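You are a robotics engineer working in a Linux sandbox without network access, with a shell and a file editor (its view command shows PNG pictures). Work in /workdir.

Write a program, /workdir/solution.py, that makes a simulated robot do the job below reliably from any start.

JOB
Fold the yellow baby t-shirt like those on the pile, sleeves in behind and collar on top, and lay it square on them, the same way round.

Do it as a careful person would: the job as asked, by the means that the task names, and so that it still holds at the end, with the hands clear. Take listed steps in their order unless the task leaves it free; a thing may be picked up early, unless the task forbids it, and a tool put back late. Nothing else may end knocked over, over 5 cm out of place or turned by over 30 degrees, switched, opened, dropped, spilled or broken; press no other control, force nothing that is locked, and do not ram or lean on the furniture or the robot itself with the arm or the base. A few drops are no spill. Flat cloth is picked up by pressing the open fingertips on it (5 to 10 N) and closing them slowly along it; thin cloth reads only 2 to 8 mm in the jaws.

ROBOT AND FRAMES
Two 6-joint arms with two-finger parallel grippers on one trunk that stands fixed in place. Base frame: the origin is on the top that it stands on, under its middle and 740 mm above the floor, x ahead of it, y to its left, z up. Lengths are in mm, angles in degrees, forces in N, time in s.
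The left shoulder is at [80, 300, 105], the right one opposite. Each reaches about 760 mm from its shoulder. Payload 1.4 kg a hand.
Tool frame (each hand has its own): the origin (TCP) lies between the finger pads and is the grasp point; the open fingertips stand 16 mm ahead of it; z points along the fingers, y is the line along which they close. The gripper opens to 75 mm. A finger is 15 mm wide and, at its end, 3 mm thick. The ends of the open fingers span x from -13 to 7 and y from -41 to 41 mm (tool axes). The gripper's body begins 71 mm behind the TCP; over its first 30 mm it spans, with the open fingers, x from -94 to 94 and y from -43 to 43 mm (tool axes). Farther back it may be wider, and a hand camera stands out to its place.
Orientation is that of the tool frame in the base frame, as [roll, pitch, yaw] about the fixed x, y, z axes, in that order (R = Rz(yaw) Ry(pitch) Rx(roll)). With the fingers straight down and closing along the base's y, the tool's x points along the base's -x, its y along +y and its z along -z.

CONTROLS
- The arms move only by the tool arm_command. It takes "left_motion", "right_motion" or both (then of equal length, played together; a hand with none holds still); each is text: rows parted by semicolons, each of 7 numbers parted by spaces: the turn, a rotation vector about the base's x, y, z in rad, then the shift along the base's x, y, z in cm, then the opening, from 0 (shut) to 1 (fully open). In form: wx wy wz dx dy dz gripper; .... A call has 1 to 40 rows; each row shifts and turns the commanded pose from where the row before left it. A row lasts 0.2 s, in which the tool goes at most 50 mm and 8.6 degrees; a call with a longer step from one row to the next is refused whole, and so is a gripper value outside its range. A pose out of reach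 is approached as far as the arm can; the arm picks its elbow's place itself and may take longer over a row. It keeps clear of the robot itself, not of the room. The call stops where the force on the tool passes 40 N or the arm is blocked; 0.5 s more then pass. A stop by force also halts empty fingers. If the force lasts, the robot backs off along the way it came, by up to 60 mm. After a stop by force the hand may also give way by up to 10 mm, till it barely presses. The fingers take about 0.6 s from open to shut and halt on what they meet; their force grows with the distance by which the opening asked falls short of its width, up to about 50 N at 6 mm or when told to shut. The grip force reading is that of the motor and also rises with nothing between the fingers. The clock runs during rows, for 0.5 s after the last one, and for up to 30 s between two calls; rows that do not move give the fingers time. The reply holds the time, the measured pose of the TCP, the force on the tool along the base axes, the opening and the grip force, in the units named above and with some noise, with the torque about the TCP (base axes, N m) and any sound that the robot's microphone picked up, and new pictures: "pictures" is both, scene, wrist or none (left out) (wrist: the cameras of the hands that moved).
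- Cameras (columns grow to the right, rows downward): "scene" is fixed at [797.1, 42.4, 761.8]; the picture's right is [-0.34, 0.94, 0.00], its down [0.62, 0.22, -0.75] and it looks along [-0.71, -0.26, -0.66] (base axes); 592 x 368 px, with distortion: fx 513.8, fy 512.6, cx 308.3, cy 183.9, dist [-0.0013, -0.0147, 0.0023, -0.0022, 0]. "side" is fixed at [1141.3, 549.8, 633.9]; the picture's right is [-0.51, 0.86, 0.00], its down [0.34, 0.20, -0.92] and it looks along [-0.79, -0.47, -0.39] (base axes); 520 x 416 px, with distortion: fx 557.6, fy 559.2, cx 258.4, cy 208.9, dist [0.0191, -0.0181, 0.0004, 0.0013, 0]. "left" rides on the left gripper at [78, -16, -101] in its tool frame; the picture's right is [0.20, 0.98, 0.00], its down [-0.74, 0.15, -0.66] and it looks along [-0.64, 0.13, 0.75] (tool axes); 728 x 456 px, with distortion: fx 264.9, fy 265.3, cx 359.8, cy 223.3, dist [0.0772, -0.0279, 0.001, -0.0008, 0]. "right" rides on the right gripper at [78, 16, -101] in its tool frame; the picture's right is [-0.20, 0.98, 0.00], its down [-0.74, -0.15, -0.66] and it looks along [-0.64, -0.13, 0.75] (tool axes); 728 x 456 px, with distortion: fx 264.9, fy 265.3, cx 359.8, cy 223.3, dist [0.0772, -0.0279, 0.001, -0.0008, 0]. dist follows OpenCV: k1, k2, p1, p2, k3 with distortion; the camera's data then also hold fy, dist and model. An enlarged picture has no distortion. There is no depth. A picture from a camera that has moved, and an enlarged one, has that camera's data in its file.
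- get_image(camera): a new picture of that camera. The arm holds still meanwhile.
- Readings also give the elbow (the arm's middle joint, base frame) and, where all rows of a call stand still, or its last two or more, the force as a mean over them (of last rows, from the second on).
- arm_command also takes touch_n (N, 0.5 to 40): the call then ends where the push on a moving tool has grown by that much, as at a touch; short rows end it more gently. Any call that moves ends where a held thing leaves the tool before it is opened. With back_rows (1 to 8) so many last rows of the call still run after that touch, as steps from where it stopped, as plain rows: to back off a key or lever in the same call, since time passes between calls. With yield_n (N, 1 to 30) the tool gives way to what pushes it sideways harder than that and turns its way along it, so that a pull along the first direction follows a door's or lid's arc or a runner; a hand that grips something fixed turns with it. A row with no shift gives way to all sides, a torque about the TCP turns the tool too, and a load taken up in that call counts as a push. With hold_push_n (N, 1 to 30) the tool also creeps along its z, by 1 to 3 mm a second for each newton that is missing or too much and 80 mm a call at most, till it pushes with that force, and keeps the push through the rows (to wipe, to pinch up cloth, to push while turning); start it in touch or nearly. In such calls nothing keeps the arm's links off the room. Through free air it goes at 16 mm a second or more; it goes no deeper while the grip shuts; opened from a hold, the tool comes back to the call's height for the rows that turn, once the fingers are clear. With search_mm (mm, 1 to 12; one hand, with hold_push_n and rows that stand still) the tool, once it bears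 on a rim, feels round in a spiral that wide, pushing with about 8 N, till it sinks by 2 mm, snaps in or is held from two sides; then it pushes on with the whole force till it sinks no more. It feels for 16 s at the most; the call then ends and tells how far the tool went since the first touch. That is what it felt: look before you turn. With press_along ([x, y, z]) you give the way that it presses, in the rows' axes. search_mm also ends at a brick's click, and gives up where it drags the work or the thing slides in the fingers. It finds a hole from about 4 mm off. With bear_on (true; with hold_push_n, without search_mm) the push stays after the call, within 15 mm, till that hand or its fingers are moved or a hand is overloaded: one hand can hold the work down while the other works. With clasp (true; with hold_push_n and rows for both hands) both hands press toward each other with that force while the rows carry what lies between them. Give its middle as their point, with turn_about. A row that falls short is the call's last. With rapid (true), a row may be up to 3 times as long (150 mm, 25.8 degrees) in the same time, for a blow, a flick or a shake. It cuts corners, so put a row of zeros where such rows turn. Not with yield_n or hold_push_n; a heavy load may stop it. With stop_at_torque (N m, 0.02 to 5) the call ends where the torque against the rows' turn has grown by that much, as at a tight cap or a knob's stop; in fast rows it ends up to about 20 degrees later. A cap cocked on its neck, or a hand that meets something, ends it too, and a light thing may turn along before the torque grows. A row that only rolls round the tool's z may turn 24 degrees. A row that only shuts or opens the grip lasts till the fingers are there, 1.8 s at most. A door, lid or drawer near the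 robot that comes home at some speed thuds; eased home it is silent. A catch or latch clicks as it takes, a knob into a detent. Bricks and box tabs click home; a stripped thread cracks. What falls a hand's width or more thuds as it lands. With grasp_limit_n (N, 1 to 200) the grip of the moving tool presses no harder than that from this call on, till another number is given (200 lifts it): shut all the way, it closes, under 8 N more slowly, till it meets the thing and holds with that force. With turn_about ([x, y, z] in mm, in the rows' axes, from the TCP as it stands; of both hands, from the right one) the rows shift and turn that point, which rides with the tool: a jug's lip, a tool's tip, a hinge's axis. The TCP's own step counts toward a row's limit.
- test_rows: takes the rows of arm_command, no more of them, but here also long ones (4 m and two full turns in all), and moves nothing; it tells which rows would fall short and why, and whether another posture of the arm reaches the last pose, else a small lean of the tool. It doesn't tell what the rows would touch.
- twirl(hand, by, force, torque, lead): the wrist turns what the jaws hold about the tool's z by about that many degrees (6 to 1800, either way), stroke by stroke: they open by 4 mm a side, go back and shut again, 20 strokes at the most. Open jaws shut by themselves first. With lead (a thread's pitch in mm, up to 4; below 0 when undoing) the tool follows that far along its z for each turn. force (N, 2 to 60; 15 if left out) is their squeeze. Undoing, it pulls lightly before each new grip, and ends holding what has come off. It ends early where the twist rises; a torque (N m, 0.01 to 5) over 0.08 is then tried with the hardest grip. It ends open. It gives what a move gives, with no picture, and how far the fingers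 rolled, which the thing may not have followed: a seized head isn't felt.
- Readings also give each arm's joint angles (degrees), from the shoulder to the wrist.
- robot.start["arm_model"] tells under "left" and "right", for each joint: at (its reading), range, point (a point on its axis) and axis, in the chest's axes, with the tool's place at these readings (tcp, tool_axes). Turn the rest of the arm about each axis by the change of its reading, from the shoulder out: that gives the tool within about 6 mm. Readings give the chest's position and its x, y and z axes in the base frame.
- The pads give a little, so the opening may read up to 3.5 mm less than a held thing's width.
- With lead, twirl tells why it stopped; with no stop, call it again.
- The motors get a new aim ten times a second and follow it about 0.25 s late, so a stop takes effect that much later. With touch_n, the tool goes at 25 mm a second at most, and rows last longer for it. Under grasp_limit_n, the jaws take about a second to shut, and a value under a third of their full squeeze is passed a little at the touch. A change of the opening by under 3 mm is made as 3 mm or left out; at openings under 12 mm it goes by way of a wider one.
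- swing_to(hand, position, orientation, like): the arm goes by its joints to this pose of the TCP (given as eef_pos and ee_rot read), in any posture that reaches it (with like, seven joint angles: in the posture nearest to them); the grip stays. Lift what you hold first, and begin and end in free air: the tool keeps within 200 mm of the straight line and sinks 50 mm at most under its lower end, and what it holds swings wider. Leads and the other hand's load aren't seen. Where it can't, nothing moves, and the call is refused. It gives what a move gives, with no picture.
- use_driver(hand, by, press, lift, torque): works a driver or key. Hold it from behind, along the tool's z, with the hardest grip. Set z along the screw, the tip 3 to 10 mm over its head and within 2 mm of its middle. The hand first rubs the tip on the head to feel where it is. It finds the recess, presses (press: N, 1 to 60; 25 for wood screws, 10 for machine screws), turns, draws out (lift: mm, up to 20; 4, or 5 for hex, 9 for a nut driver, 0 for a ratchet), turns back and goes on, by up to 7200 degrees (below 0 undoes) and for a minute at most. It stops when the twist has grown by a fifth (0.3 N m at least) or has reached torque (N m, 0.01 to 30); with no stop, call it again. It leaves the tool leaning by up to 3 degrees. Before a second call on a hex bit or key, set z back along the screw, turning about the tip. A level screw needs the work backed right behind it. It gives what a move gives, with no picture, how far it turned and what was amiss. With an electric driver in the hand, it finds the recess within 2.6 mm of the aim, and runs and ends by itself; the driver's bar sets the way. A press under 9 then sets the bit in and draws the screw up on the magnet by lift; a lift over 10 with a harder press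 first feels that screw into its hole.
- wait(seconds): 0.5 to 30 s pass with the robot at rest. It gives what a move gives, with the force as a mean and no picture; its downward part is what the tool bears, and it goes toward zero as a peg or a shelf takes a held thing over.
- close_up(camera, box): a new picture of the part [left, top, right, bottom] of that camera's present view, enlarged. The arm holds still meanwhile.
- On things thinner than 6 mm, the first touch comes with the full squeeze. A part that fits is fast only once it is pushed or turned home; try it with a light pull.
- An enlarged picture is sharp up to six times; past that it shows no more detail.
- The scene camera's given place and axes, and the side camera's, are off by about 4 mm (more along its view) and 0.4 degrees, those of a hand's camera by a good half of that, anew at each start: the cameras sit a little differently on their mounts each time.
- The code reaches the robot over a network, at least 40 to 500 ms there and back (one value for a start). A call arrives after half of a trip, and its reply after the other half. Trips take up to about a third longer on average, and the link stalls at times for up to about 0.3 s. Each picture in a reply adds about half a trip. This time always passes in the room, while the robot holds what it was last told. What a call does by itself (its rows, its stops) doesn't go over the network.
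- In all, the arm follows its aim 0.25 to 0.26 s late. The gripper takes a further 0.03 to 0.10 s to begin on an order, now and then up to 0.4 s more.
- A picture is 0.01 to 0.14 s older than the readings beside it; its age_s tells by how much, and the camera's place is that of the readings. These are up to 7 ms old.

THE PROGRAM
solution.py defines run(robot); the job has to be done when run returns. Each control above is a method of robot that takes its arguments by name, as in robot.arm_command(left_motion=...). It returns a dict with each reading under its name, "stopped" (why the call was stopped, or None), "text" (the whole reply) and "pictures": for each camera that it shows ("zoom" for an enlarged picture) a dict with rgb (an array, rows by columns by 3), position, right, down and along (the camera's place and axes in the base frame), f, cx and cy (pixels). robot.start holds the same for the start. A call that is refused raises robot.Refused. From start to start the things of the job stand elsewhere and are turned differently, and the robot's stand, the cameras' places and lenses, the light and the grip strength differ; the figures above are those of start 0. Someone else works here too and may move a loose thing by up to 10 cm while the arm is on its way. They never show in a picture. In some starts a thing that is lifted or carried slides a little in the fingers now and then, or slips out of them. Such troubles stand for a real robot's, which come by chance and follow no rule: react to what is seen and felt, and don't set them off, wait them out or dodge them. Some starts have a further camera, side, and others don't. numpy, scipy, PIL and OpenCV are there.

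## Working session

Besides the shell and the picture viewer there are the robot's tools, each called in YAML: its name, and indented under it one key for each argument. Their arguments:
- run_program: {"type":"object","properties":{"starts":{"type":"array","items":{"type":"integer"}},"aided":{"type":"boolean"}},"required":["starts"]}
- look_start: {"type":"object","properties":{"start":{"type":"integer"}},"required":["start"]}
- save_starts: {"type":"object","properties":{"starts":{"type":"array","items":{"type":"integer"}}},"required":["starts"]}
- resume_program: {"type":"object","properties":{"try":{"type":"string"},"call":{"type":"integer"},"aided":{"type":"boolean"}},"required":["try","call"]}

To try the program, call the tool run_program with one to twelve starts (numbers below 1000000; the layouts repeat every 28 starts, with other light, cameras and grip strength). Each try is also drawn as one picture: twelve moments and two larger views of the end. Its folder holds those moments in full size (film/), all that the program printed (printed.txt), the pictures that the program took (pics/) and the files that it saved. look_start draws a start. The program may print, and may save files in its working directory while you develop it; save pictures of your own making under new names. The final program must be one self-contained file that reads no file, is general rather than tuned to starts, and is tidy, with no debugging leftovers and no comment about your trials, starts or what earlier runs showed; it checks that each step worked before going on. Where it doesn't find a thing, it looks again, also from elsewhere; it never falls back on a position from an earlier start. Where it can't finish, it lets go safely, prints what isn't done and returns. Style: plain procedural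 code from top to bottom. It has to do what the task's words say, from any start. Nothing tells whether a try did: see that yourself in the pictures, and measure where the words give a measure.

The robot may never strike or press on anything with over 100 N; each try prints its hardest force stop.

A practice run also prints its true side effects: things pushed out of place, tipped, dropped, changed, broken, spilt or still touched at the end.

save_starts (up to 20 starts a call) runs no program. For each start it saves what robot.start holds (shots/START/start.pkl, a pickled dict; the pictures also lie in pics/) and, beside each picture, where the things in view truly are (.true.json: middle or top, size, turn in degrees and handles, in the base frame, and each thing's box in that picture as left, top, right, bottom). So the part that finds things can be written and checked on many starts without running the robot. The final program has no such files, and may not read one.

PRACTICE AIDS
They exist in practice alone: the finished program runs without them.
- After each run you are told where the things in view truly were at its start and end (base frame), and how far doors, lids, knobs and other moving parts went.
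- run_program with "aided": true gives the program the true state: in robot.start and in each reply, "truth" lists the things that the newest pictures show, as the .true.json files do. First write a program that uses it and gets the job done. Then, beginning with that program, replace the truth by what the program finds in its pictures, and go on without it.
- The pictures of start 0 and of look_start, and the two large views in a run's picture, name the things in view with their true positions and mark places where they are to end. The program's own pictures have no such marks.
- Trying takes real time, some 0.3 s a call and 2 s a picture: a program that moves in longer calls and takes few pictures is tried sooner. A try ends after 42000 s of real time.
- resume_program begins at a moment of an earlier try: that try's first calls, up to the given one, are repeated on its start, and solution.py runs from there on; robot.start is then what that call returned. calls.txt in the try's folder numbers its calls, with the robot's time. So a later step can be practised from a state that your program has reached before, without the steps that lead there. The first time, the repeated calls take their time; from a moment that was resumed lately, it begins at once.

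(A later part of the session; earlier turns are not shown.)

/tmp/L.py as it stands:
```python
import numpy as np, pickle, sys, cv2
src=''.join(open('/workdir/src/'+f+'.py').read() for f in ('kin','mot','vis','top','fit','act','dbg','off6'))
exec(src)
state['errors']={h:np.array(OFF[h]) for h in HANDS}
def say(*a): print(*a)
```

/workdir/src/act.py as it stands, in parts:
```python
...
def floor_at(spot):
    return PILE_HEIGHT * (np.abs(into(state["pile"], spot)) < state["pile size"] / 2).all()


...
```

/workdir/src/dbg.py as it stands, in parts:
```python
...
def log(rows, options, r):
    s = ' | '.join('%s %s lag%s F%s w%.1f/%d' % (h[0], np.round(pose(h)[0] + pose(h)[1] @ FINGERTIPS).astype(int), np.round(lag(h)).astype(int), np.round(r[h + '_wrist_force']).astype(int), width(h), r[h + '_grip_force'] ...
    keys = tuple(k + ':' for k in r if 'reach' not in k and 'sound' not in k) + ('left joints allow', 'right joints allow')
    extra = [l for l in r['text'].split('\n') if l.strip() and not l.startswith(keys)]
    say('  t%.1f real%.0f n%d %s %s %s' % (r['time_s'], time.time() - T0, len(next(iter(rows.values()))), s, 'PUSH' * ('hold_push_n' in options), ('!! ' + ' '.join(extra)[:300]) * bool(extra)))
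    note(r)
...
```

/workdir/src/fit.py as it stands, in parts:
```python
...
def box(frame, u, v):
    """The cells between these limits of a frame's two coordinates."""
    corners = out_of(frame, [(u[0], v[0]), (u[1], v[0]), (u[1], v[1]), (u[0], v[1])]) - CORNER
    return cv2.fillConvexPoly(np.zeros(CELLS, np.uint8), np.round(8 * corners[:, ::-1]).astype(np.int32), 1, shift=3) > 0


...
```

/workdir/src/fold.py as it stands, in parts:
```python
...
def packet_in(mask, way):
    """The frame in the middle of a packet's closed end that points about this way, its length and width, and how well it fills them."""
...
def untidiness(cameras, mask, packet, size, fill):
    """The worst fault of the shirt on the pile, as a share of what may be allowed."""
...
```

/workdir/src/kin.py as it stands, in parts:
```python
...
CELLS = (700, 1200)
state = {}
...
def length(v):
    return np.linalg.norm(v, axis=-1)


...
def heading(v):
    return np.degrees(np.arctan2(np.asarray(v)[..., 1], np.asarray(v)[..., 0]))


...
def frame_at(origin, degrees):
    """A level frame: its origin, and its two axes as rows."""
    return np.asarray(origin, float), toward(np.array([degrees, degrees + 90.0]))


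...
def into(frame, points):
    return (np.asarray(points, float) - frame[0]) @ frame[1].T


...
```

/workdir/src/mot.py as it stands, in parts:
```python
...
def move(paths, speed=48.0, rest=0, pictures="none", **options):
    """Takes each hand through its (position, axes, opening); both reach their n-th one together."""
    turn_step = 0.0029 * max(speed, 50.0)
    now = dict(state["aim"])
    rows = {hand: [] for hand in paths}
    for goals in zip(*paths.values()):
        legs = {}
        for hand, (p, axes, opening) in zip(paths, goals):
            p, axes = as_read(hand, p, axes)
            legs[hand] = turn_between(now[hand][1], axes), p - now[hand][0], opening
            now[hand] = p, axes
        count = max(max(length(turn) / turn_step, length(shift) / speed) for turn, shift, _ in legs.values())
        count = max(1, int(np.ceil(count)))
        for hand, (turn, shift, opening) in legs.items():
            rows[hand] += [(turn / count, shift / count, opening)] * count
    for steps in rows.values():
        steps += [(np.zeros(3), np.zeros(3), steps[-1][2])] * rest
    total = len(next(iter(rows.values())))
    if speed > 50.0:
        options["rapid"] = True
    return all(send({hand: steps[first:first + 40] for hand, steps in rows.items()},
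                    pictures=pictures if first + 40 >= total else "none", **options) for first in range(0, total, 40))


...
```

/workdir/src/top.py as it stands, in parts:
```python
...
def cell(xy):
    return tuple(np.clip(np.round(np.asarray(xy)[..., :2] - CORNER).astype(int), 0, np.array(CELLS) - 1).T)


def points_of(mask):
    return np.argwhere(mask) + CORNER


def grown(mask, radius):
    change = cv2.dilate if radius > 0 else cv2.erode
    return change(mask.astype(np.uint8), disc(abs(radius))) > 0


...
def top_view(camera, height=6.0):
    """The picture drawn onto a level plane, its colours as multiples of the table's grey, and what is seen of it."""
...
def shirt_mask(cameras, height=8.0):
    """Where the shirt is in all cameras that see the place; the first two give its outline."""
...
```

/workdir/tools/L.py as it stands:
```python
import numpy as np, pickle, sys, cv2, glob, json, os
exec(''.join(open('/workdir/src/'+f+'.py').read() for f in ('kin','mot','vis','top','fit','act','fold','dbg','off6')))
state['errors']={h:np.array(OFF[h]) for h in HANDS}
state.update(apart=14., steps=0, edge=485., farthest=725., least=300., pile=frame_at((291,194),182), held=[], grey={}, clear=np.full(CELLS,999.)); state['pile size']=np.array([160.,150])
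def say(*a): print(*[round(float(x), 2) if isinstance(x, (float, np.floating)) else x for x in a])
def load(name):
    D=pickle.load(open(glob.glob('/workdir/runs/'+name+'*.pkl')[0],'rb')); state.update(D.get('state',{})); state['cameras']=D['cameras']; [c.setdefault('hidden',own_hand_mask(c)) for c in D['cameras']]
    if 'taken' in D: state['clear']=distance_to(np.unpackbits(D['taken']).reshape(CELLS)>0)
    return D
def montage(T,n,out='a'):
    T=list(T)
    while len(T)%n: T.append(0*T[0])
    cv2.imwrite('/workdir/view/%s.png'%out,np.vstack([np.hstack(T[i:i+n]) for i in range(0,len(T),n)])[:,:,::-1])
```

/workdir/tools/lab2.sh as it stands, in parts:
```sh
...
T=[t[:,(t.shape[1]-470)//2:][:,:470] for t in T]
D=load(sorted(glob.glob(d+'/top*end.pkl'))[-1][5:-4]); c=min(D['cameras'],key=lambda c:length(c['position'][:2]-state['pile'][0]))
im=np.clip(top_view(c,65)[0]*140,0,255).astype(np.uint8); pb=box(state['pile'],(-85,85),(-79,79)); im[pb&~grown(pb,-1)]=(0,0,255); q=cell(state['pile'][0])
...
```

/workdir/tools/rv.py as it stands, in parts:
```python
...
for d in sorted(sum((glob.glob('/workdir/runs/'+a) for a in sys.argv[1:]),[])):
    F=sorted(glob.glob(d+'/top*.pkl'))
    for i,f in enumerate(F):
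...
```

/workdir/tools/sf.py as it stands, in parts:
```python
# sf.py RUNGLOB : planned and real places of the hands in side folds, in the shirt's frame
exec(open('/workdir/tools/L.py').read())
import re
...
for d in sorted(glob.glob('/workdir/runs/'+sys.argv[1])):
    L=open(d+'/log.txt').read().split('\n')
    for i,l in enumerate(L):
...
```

View /workdir/view/a.png

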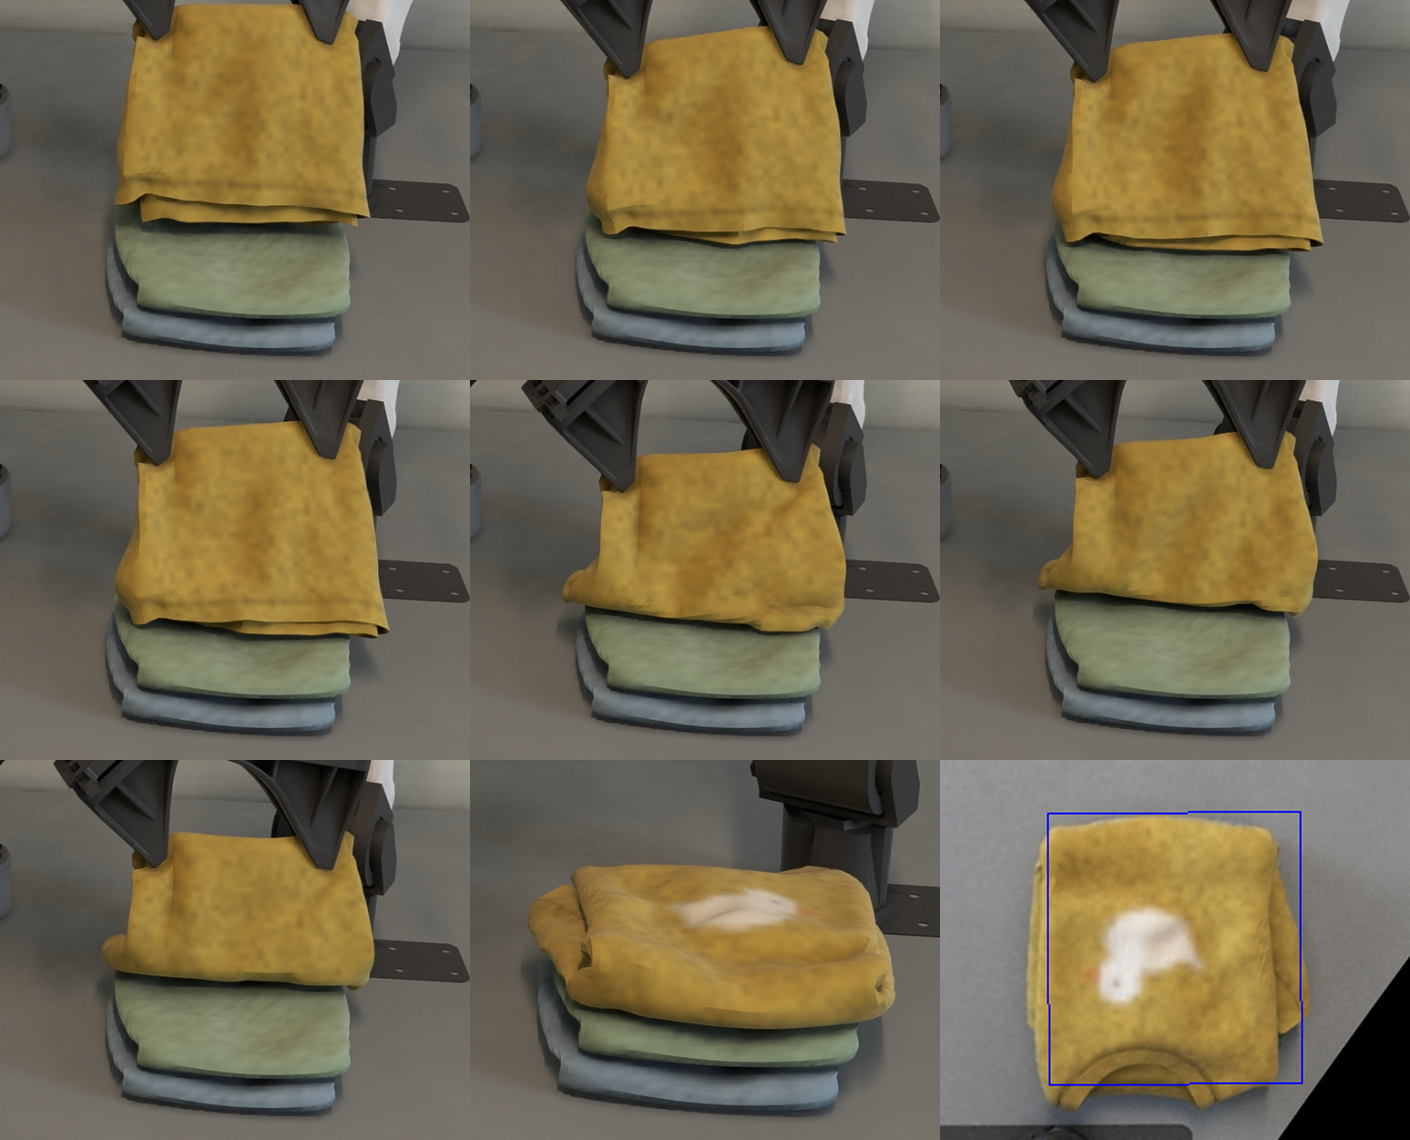

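```bash
cd /workdir; python3 tools/sf.py '066*'; cat > tools/nk.py <<'E'
exec(open('/workdir/tools/L.py').read())
import re
for d in sorted(glob.glob('/workdir/runs/'+sys.argv[1])):
    o=''; fr=None
    for l in open(d+'/log.txt'):
        m=re.match(r'  (flat\?|edges) \[([^]]*)\] (\S+)',l)
        if m: fr=frame_at(np.array(m.group(2).split(),float),float(m.group(3)))
        if l.startswith('KEPT') and re.search('_(fold|slide)',l):
            t=eval(l[l.index('[[['):]); o+=' %s %s h%d'%(l.split()[1][6:][-4:],into(fr,t[1][:2]),into(fr,np.mean(t[0][:2],0)[:2])[1])
    print(d[-2:],o.replace('.',''))
E
python3 tools/nk.py '066*'
```

```text
R 57 07 | l w3.2 pinch   2  -3 end  -5  53 z16 (plan  -5  50)  -8/ -9/  0 -13/  9/ 46 | r w4.9 pinch   6  -3 end -10 125 z24 (plan  -8  96)  -1/ 18/ -2   7/ 12/ 21
R 60 06 | l w2.2 pinch   0  -3 end  -3  60 z15 (plan  -5  53) -14/-23/  4 -18/-17/ 46 | r w4.1 pinch   1  -4 end -11 107 z25 (plan  -6  75)  -5/ 12/ -3   4/ 19/ 23
R 63 10 | l w2.3 pinch   1  -3 end  -8  53 z12 (plan  -4  48)  -9/ -5/ -1 -16/ 14/ 44 | r w2.1 pinch  10  -3 end  -7 123 z24 (plan  -9 108)   0/ 24/ -1   9/ 13/ 21
R 65 10 | l w2.2 pinch  -3  -4 end  -5  53 z15 (plan  -4  49)   5/  7/ -1   1/ 18/ 43 | r w2.0 pinch  -1  -7 end -14 157 z26 (plan -12 142)  -1/  4/ -2  17/ 14/ 19
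R 66 08 | l w2.4 pinch   0  -1 end  -3  56 z16 (plan  -4  49)  -6/-17/  0 -15/-19/ 44 | r w4.6 pinch   7  -3 end  -7 104 z24 (plan  -7  86)  -5/ 17/ -3   3/ 17/ 18
R 67 10 | l w2.4 pinch   0  -3 end  -7  53 z15 (plan  -5  51) -26/-22/  9 -17/  6/ 45 | r w2.4 pinch   4  -7 end  -8 121 z25 (plan -10 111)  -2/ 15/ -2   2/ 10/ 25
R 68 08 | l w4.3 pinch   1  -3 end  -5  59 z18 (plan  -5  53) -22/-17/  5 -27/-13/ 46 | r w3.4 pinch   2  -6 end -15 172 z25 (plan -13 154)   2/ 13/ -1   0/  9/ 23
R 75 11 | l w3.6 pinch   0   0 end  -7  57 z14 (plan  -5  53)  -6/ -5/ -1  -6/ 14/ 46 | r w1.7 pinch   8  -4 end  -4  93 z23 (plan  -7  79)  -4/ 23/ -4   9/ 16/ 26
R 80 08 | l w2.8 pinch   2  -2 end  -5  55 z12 (plan  -5  50)   7/  0/ -1  -9/  7/ 48 | r w5.0 pinch  18  -1 end  -5 106 z20 (plan  -7  87) -12/ 37/-11   2/ 15/ 25
R 83 07 | l w2.9 pinch   2  -3 end  -1  54 z17 (plan  -5  51) -24/-18/  6 -20/ -1/ 48 | r w4.0 pinch   3  -7 end -10 113 z25 (plan  -7  86)   0/ 12/ -1   6/ 10/ 25
L 57 05 | r w3.4 pinch   3  -4 end -11  58 z14 (plan  -5  56) -17/ -8/  0 -25/  0/ 47 | l w4.6 pinch   2  -5 end -10  92 z27 (plan  -7  78)   0/ 13/ -1  14/ 37/ 29
L 60 05 | r w2.4 pinch   4  -8 end  -4  65 z13 (plan  -5  57)  -4/ -2/ -1  -7/  7/ 46 | l w3.6 pinch   3  -4 end -10 122 z27 (plan -10 118)   0/ 16/ -2   4/ 13/ 16
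L 63 08 | r w3.9 pinch   5  -7 end  -6  61 z18 (plan  -5  54) -13/ -5/  0 -19/  0/ 45 | l w3.1 pinch   1  -6 end -12  88 z26 (plan  -7  85)   0/  8/ -1  17/ 43/ 24
L 65 08 | r w2.2 pinch   5  -7 end  -7  59 z15 (plan  -5  54) -11/ -4/ -1 -20/  6/ 47 | l w3.4 pinch   2  -4 end -12 117 z26 (plan -10 112)   1/  9/ -1  11/ 36/ 24
L 65 22 | r w2.0 pinch   1  -7 end  -7  64 z19 (plan  -5  59)   1/ 11/ -1  17/ 35/ 46 | l w2.3 pinch  -1  -3 end -16 143 z27 (plan -12 138)   2/  0/ -2  17/ 35/ 16
L 66 06 | r w2.4 pinch   2  -6 end  -8  56 z14 (plan  -5  53)  -7/ -4/ -1 -13/ -2/ 48 | l w4.0 pinch   4  -2 end  -8 127 z25 (plan  -7  88)  -2/ 15/ -2   5/ 27/ 27
L 67 05 | r w2.2 pinch   3  -6 end -10  60 z 8 (plan  -5  52)  -8/ -2/ -1 -19/ 15/ 47 | l w2.4 pinch   3  -5 end -15 151 z28 (plan -13 146)   0/ 13/ -1   4/ 18/ 16
L 67 09 | r w3.6 pinch   5  -7 end  -7  64 z 9 (plan  -5  56)  -7/ -3/ -1 -13/ 12/ 47 | l w4.3 pinch   3  -6 end  -9 120 z26 (plan  -9 106)   0/ 14/ -2   6/ 19/ 21
L 68 06 | r w4.2 pinch   2  -8 end  -9  60 z17 (plan  -5  57)  -6/ -3/ -1 -22/ 11/ 32 | l w3.1 pinch   1  -1 end -14 140 z27 (plan -12 134)   1/ 11/ -1   7/ 31/  9
L 75 09 | r w1.9 pinch   3  -6 end  -9  62 z15 (plan  -5  58) -14/ -5/  0 -20/  0/ 47 | l w3.4 pinch   4  -1 end -11 102 z26 (plan  -7  86)   0/ 13/ -2  14/ 38/ 29
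L 80 07 | r w2.2 pinch   2  -6 end  -8  60 z13 (plan  -5  56) -13/ -3/ -1 -13/  6/ 45 | l w5.3 pinch   7  -3 end  -6  83 z27 (plan  -4  46)  -8/ 18/ -4  10/ 23/ 25
L 83 06 | r w2.2 pinch   4  -6 end  -9  61 z11 (plan  -5  55) -11/ -6/  0 -11/  5/ 46 | l w4.1 pinch   6  -1 end  -7  90 z25 (plan  -5  61)  -5/ 17/ -3  10/ 23/ 27
57  side [331  -3] h-2 lide [330  -4] h-40 side [329  -3] h-38 fold [325 -12] h3
60  side [331   8] h-3 side [336  10] h-49 fold [333  -4] h-1
61 
63  side [333  -5] h4 lide [336  -6] h-41 side [329   4] h-39 fold [327  -6] h0
65  side [326   4] h0 lide [330   6] h-32 side [325  11] h-30 fold [328  -2] h16 lide [330   8] h2 side [330  11] h3
66  lide [307  15] h0 side [314  16] h-1 lide [316  16] h-43 side [318  14] h-40 fold [322   7] h7
67  side [320  -6] h5 side [331  -2] h3 side [334  -1] h-36 fold [326 -21] h4
68  lide [299   6] h0 side [320   3] h0 lide [332   3] h-37 side [319   7] h-36 fold [321  -9] h19
75  side [329   4] h-4 lide [329   9] h-45 side [325  12] h-45 fold [326   8] h6
79 
80  side [330   4] h-2 side [330   1] h-42 fold [331  -1] h5
83  side [330   8] h-2 side [332   8] h-45 fold [326 -12] h1
```

```bash
cd /workdir; cat > tools/ac.py <<'E'
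# ac.py RUNGLOB.. : every result on the pile with its measures
exec(open('/workdir/tools/L.py').read())
T=[]; k=float(os.environ.get('K',1.35)); H=112
keep=zoom=lambda *a:None
for f in sorted(sum((glob.glob('/workdir/runs/'+a+'/top*end.pkl') for a in sys.argv[1:]),[])):
    if os.environ.get('LAST') and f!=sorted(glob.glob(os.path.dirname(f)+'/top*.pkl'))[-1]: continue
    D=load(f[14:-4]); m=shirt_mask(D['cameras'],58.); mid=points_of(m).mean(0)
    if not floor_at(mid): continue
    packet,size,fill=packet_in(m,heading(state['pile'][1][0])); out=[]
    say=lambda *a: out.extend(a)
    u=untidiness(D['cameras'],m,packet,size,fill)
    c=min(D['cameras'],key=lambda c:length(c['position'][:2]-mid)+(m&~top_view(c,65)[1]).sum()/10)
    im=np.clip(top_view(c,65)[0]*140,0,255).astype(np.uint8); dots=np.indices(CELLS).sum(0)%8<3
    pb=box(state['pile'],(-84,94),(-81,81)); im[pb&~grown(pb,-1)&dots]=(0,0,255); im[m&~grown(m,-1)&dots]=(255,0,255)
    q=cell(state['pile'][0]); im=np.pad(im,((H,H),(H,H),(0,0)))[q[0]:q[0]+2*H,q[1]:q[1]+2*H][::-1,::-1]
    im=cv2.resize(im,None,fx=k,fy=k,interpolation=cv2.INTER_CUBIC); im=np.pad(im,((30,0),(0,0),(0,0)))
    fm=lambda a:' '.join('%d'%v for v in a)
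    cv2.putText(im,'%s %.2f  %s'%(f.split('start')[1][:-8].replace('top',''),u,fm(out[1])),(3,12),0,0.45,(255,255,255),1); cv2.putText(im,fm(out[3]),(3,27),0,0.45,(255,255,0),1); T.append(im)
n=int(os.environ.get('N',6))
for j in range(0,len(T),4*n): montage(T[j:j+4*n],n,'abcdef'[j//(4*n)])
print(len(T))
E
python3 tools/ac.py '066*' '067*' '065*' '064*'
```

```text
24
```

View /workdir/view/a.png

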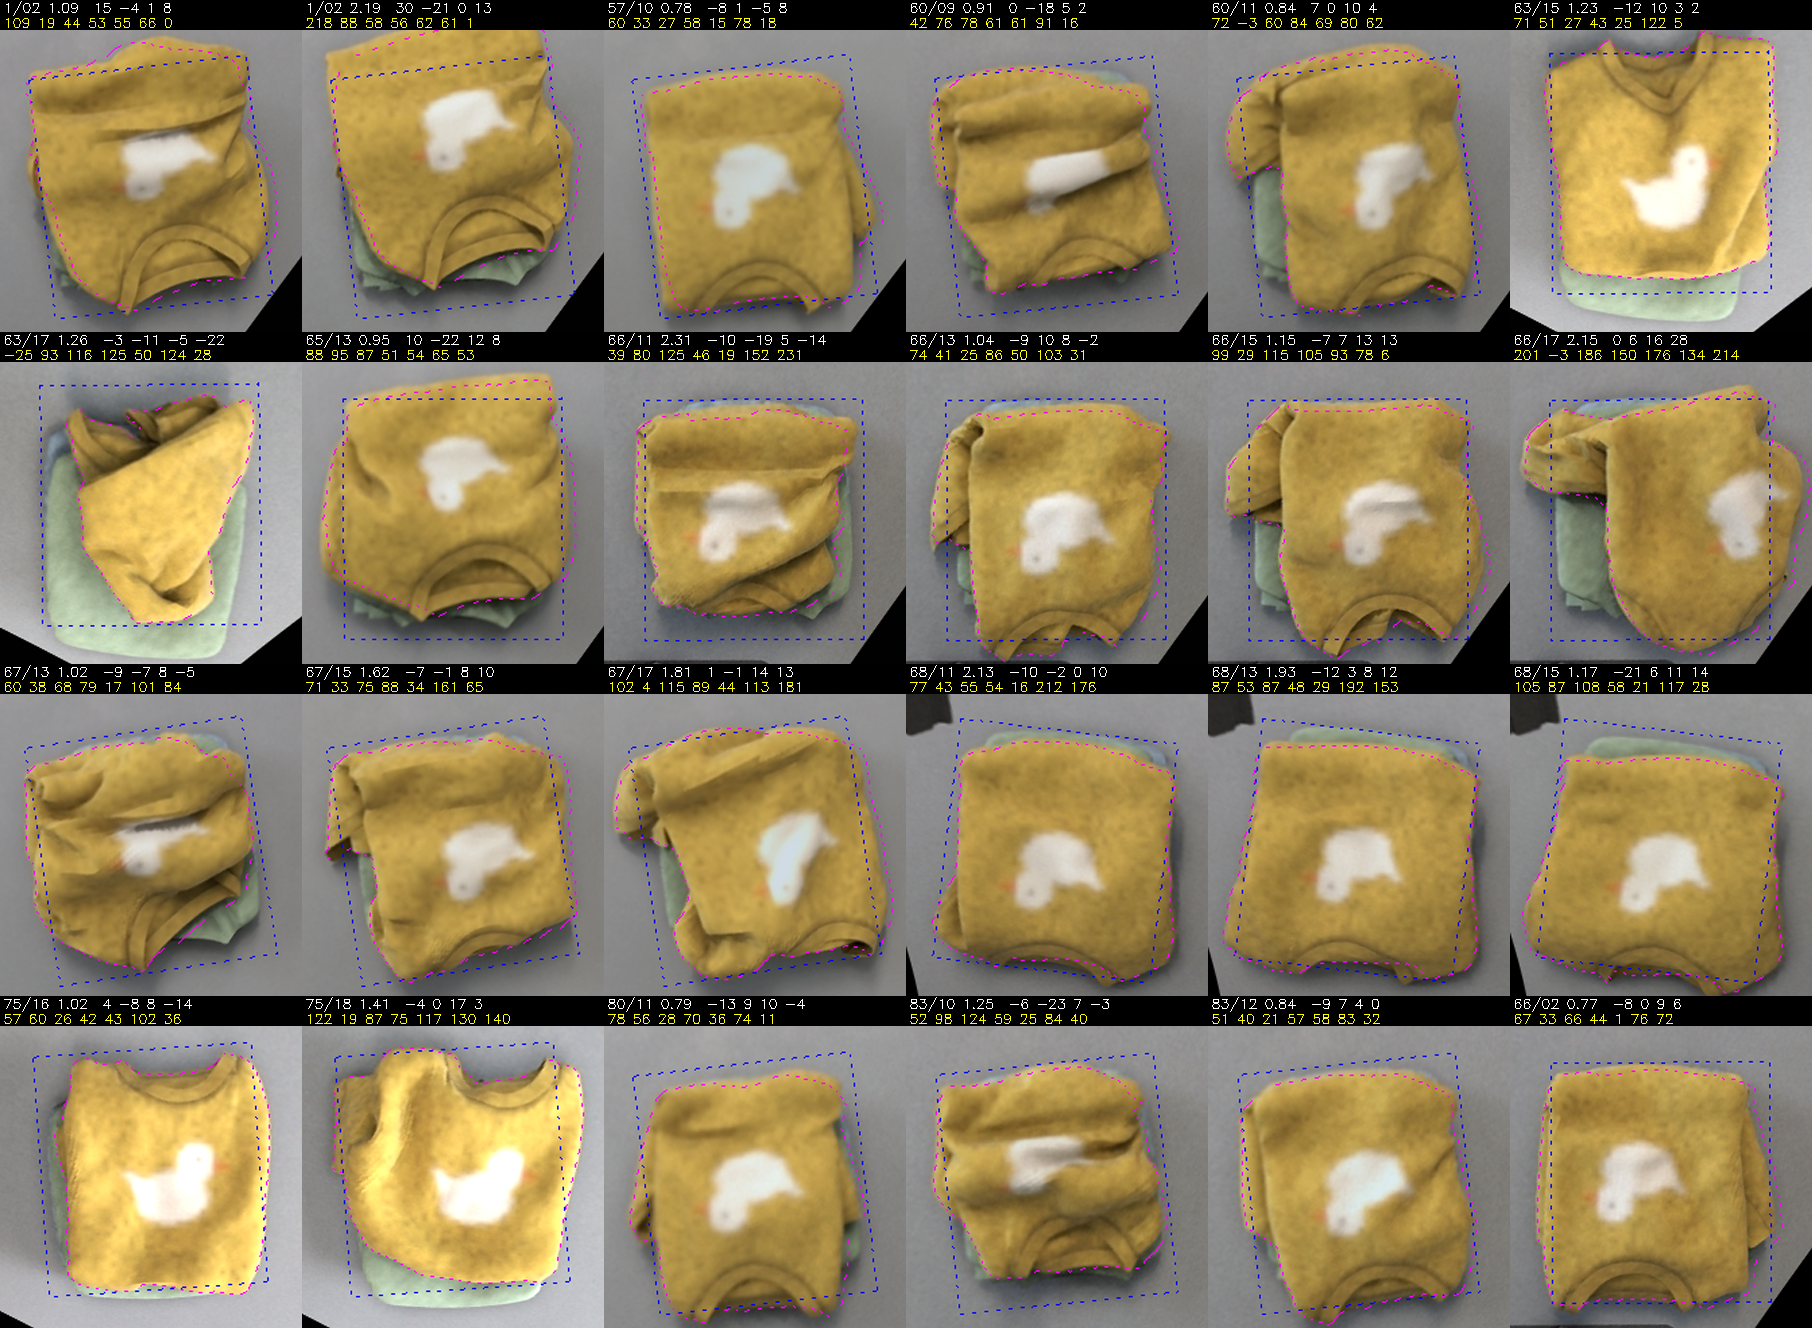

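```bash
cd /workdir; ls; cat build.sh; wc -l src/*.py
```

```text
__pycache__
build.sh
old
pics
runs
shots
solution.py
src
start0
tools
view
#!/bin/bash
# build.sh part... : solution.py = library + parts
cd /workdir; (cd src; cat kin.py mot.py vis.py top.py fit.py act.py fold.py dbg.py "$@") > solution.py
  229 src/act.py
   51 src/dbg.py
    8 src/e23.py
    9 src/e24.py
   13 src/e25.py
   54 src/e26.py
   44 src/e26lib.py
   36 src/e27.py
   39 src/e28.py
   17 src/e29.py
   39 src/e30.py
   16 src/e31.py
   46 src/e32.py
  147 src/fit.py
  419 src/fold.py
  183 src/kin.py
   18 src/main0.py
    5 src/mk.py
  144 src/mot.py
    1 src/off6.py
    6 src/res.py
   96 src/top.py
  135 src/vis.py
 1755 total
```

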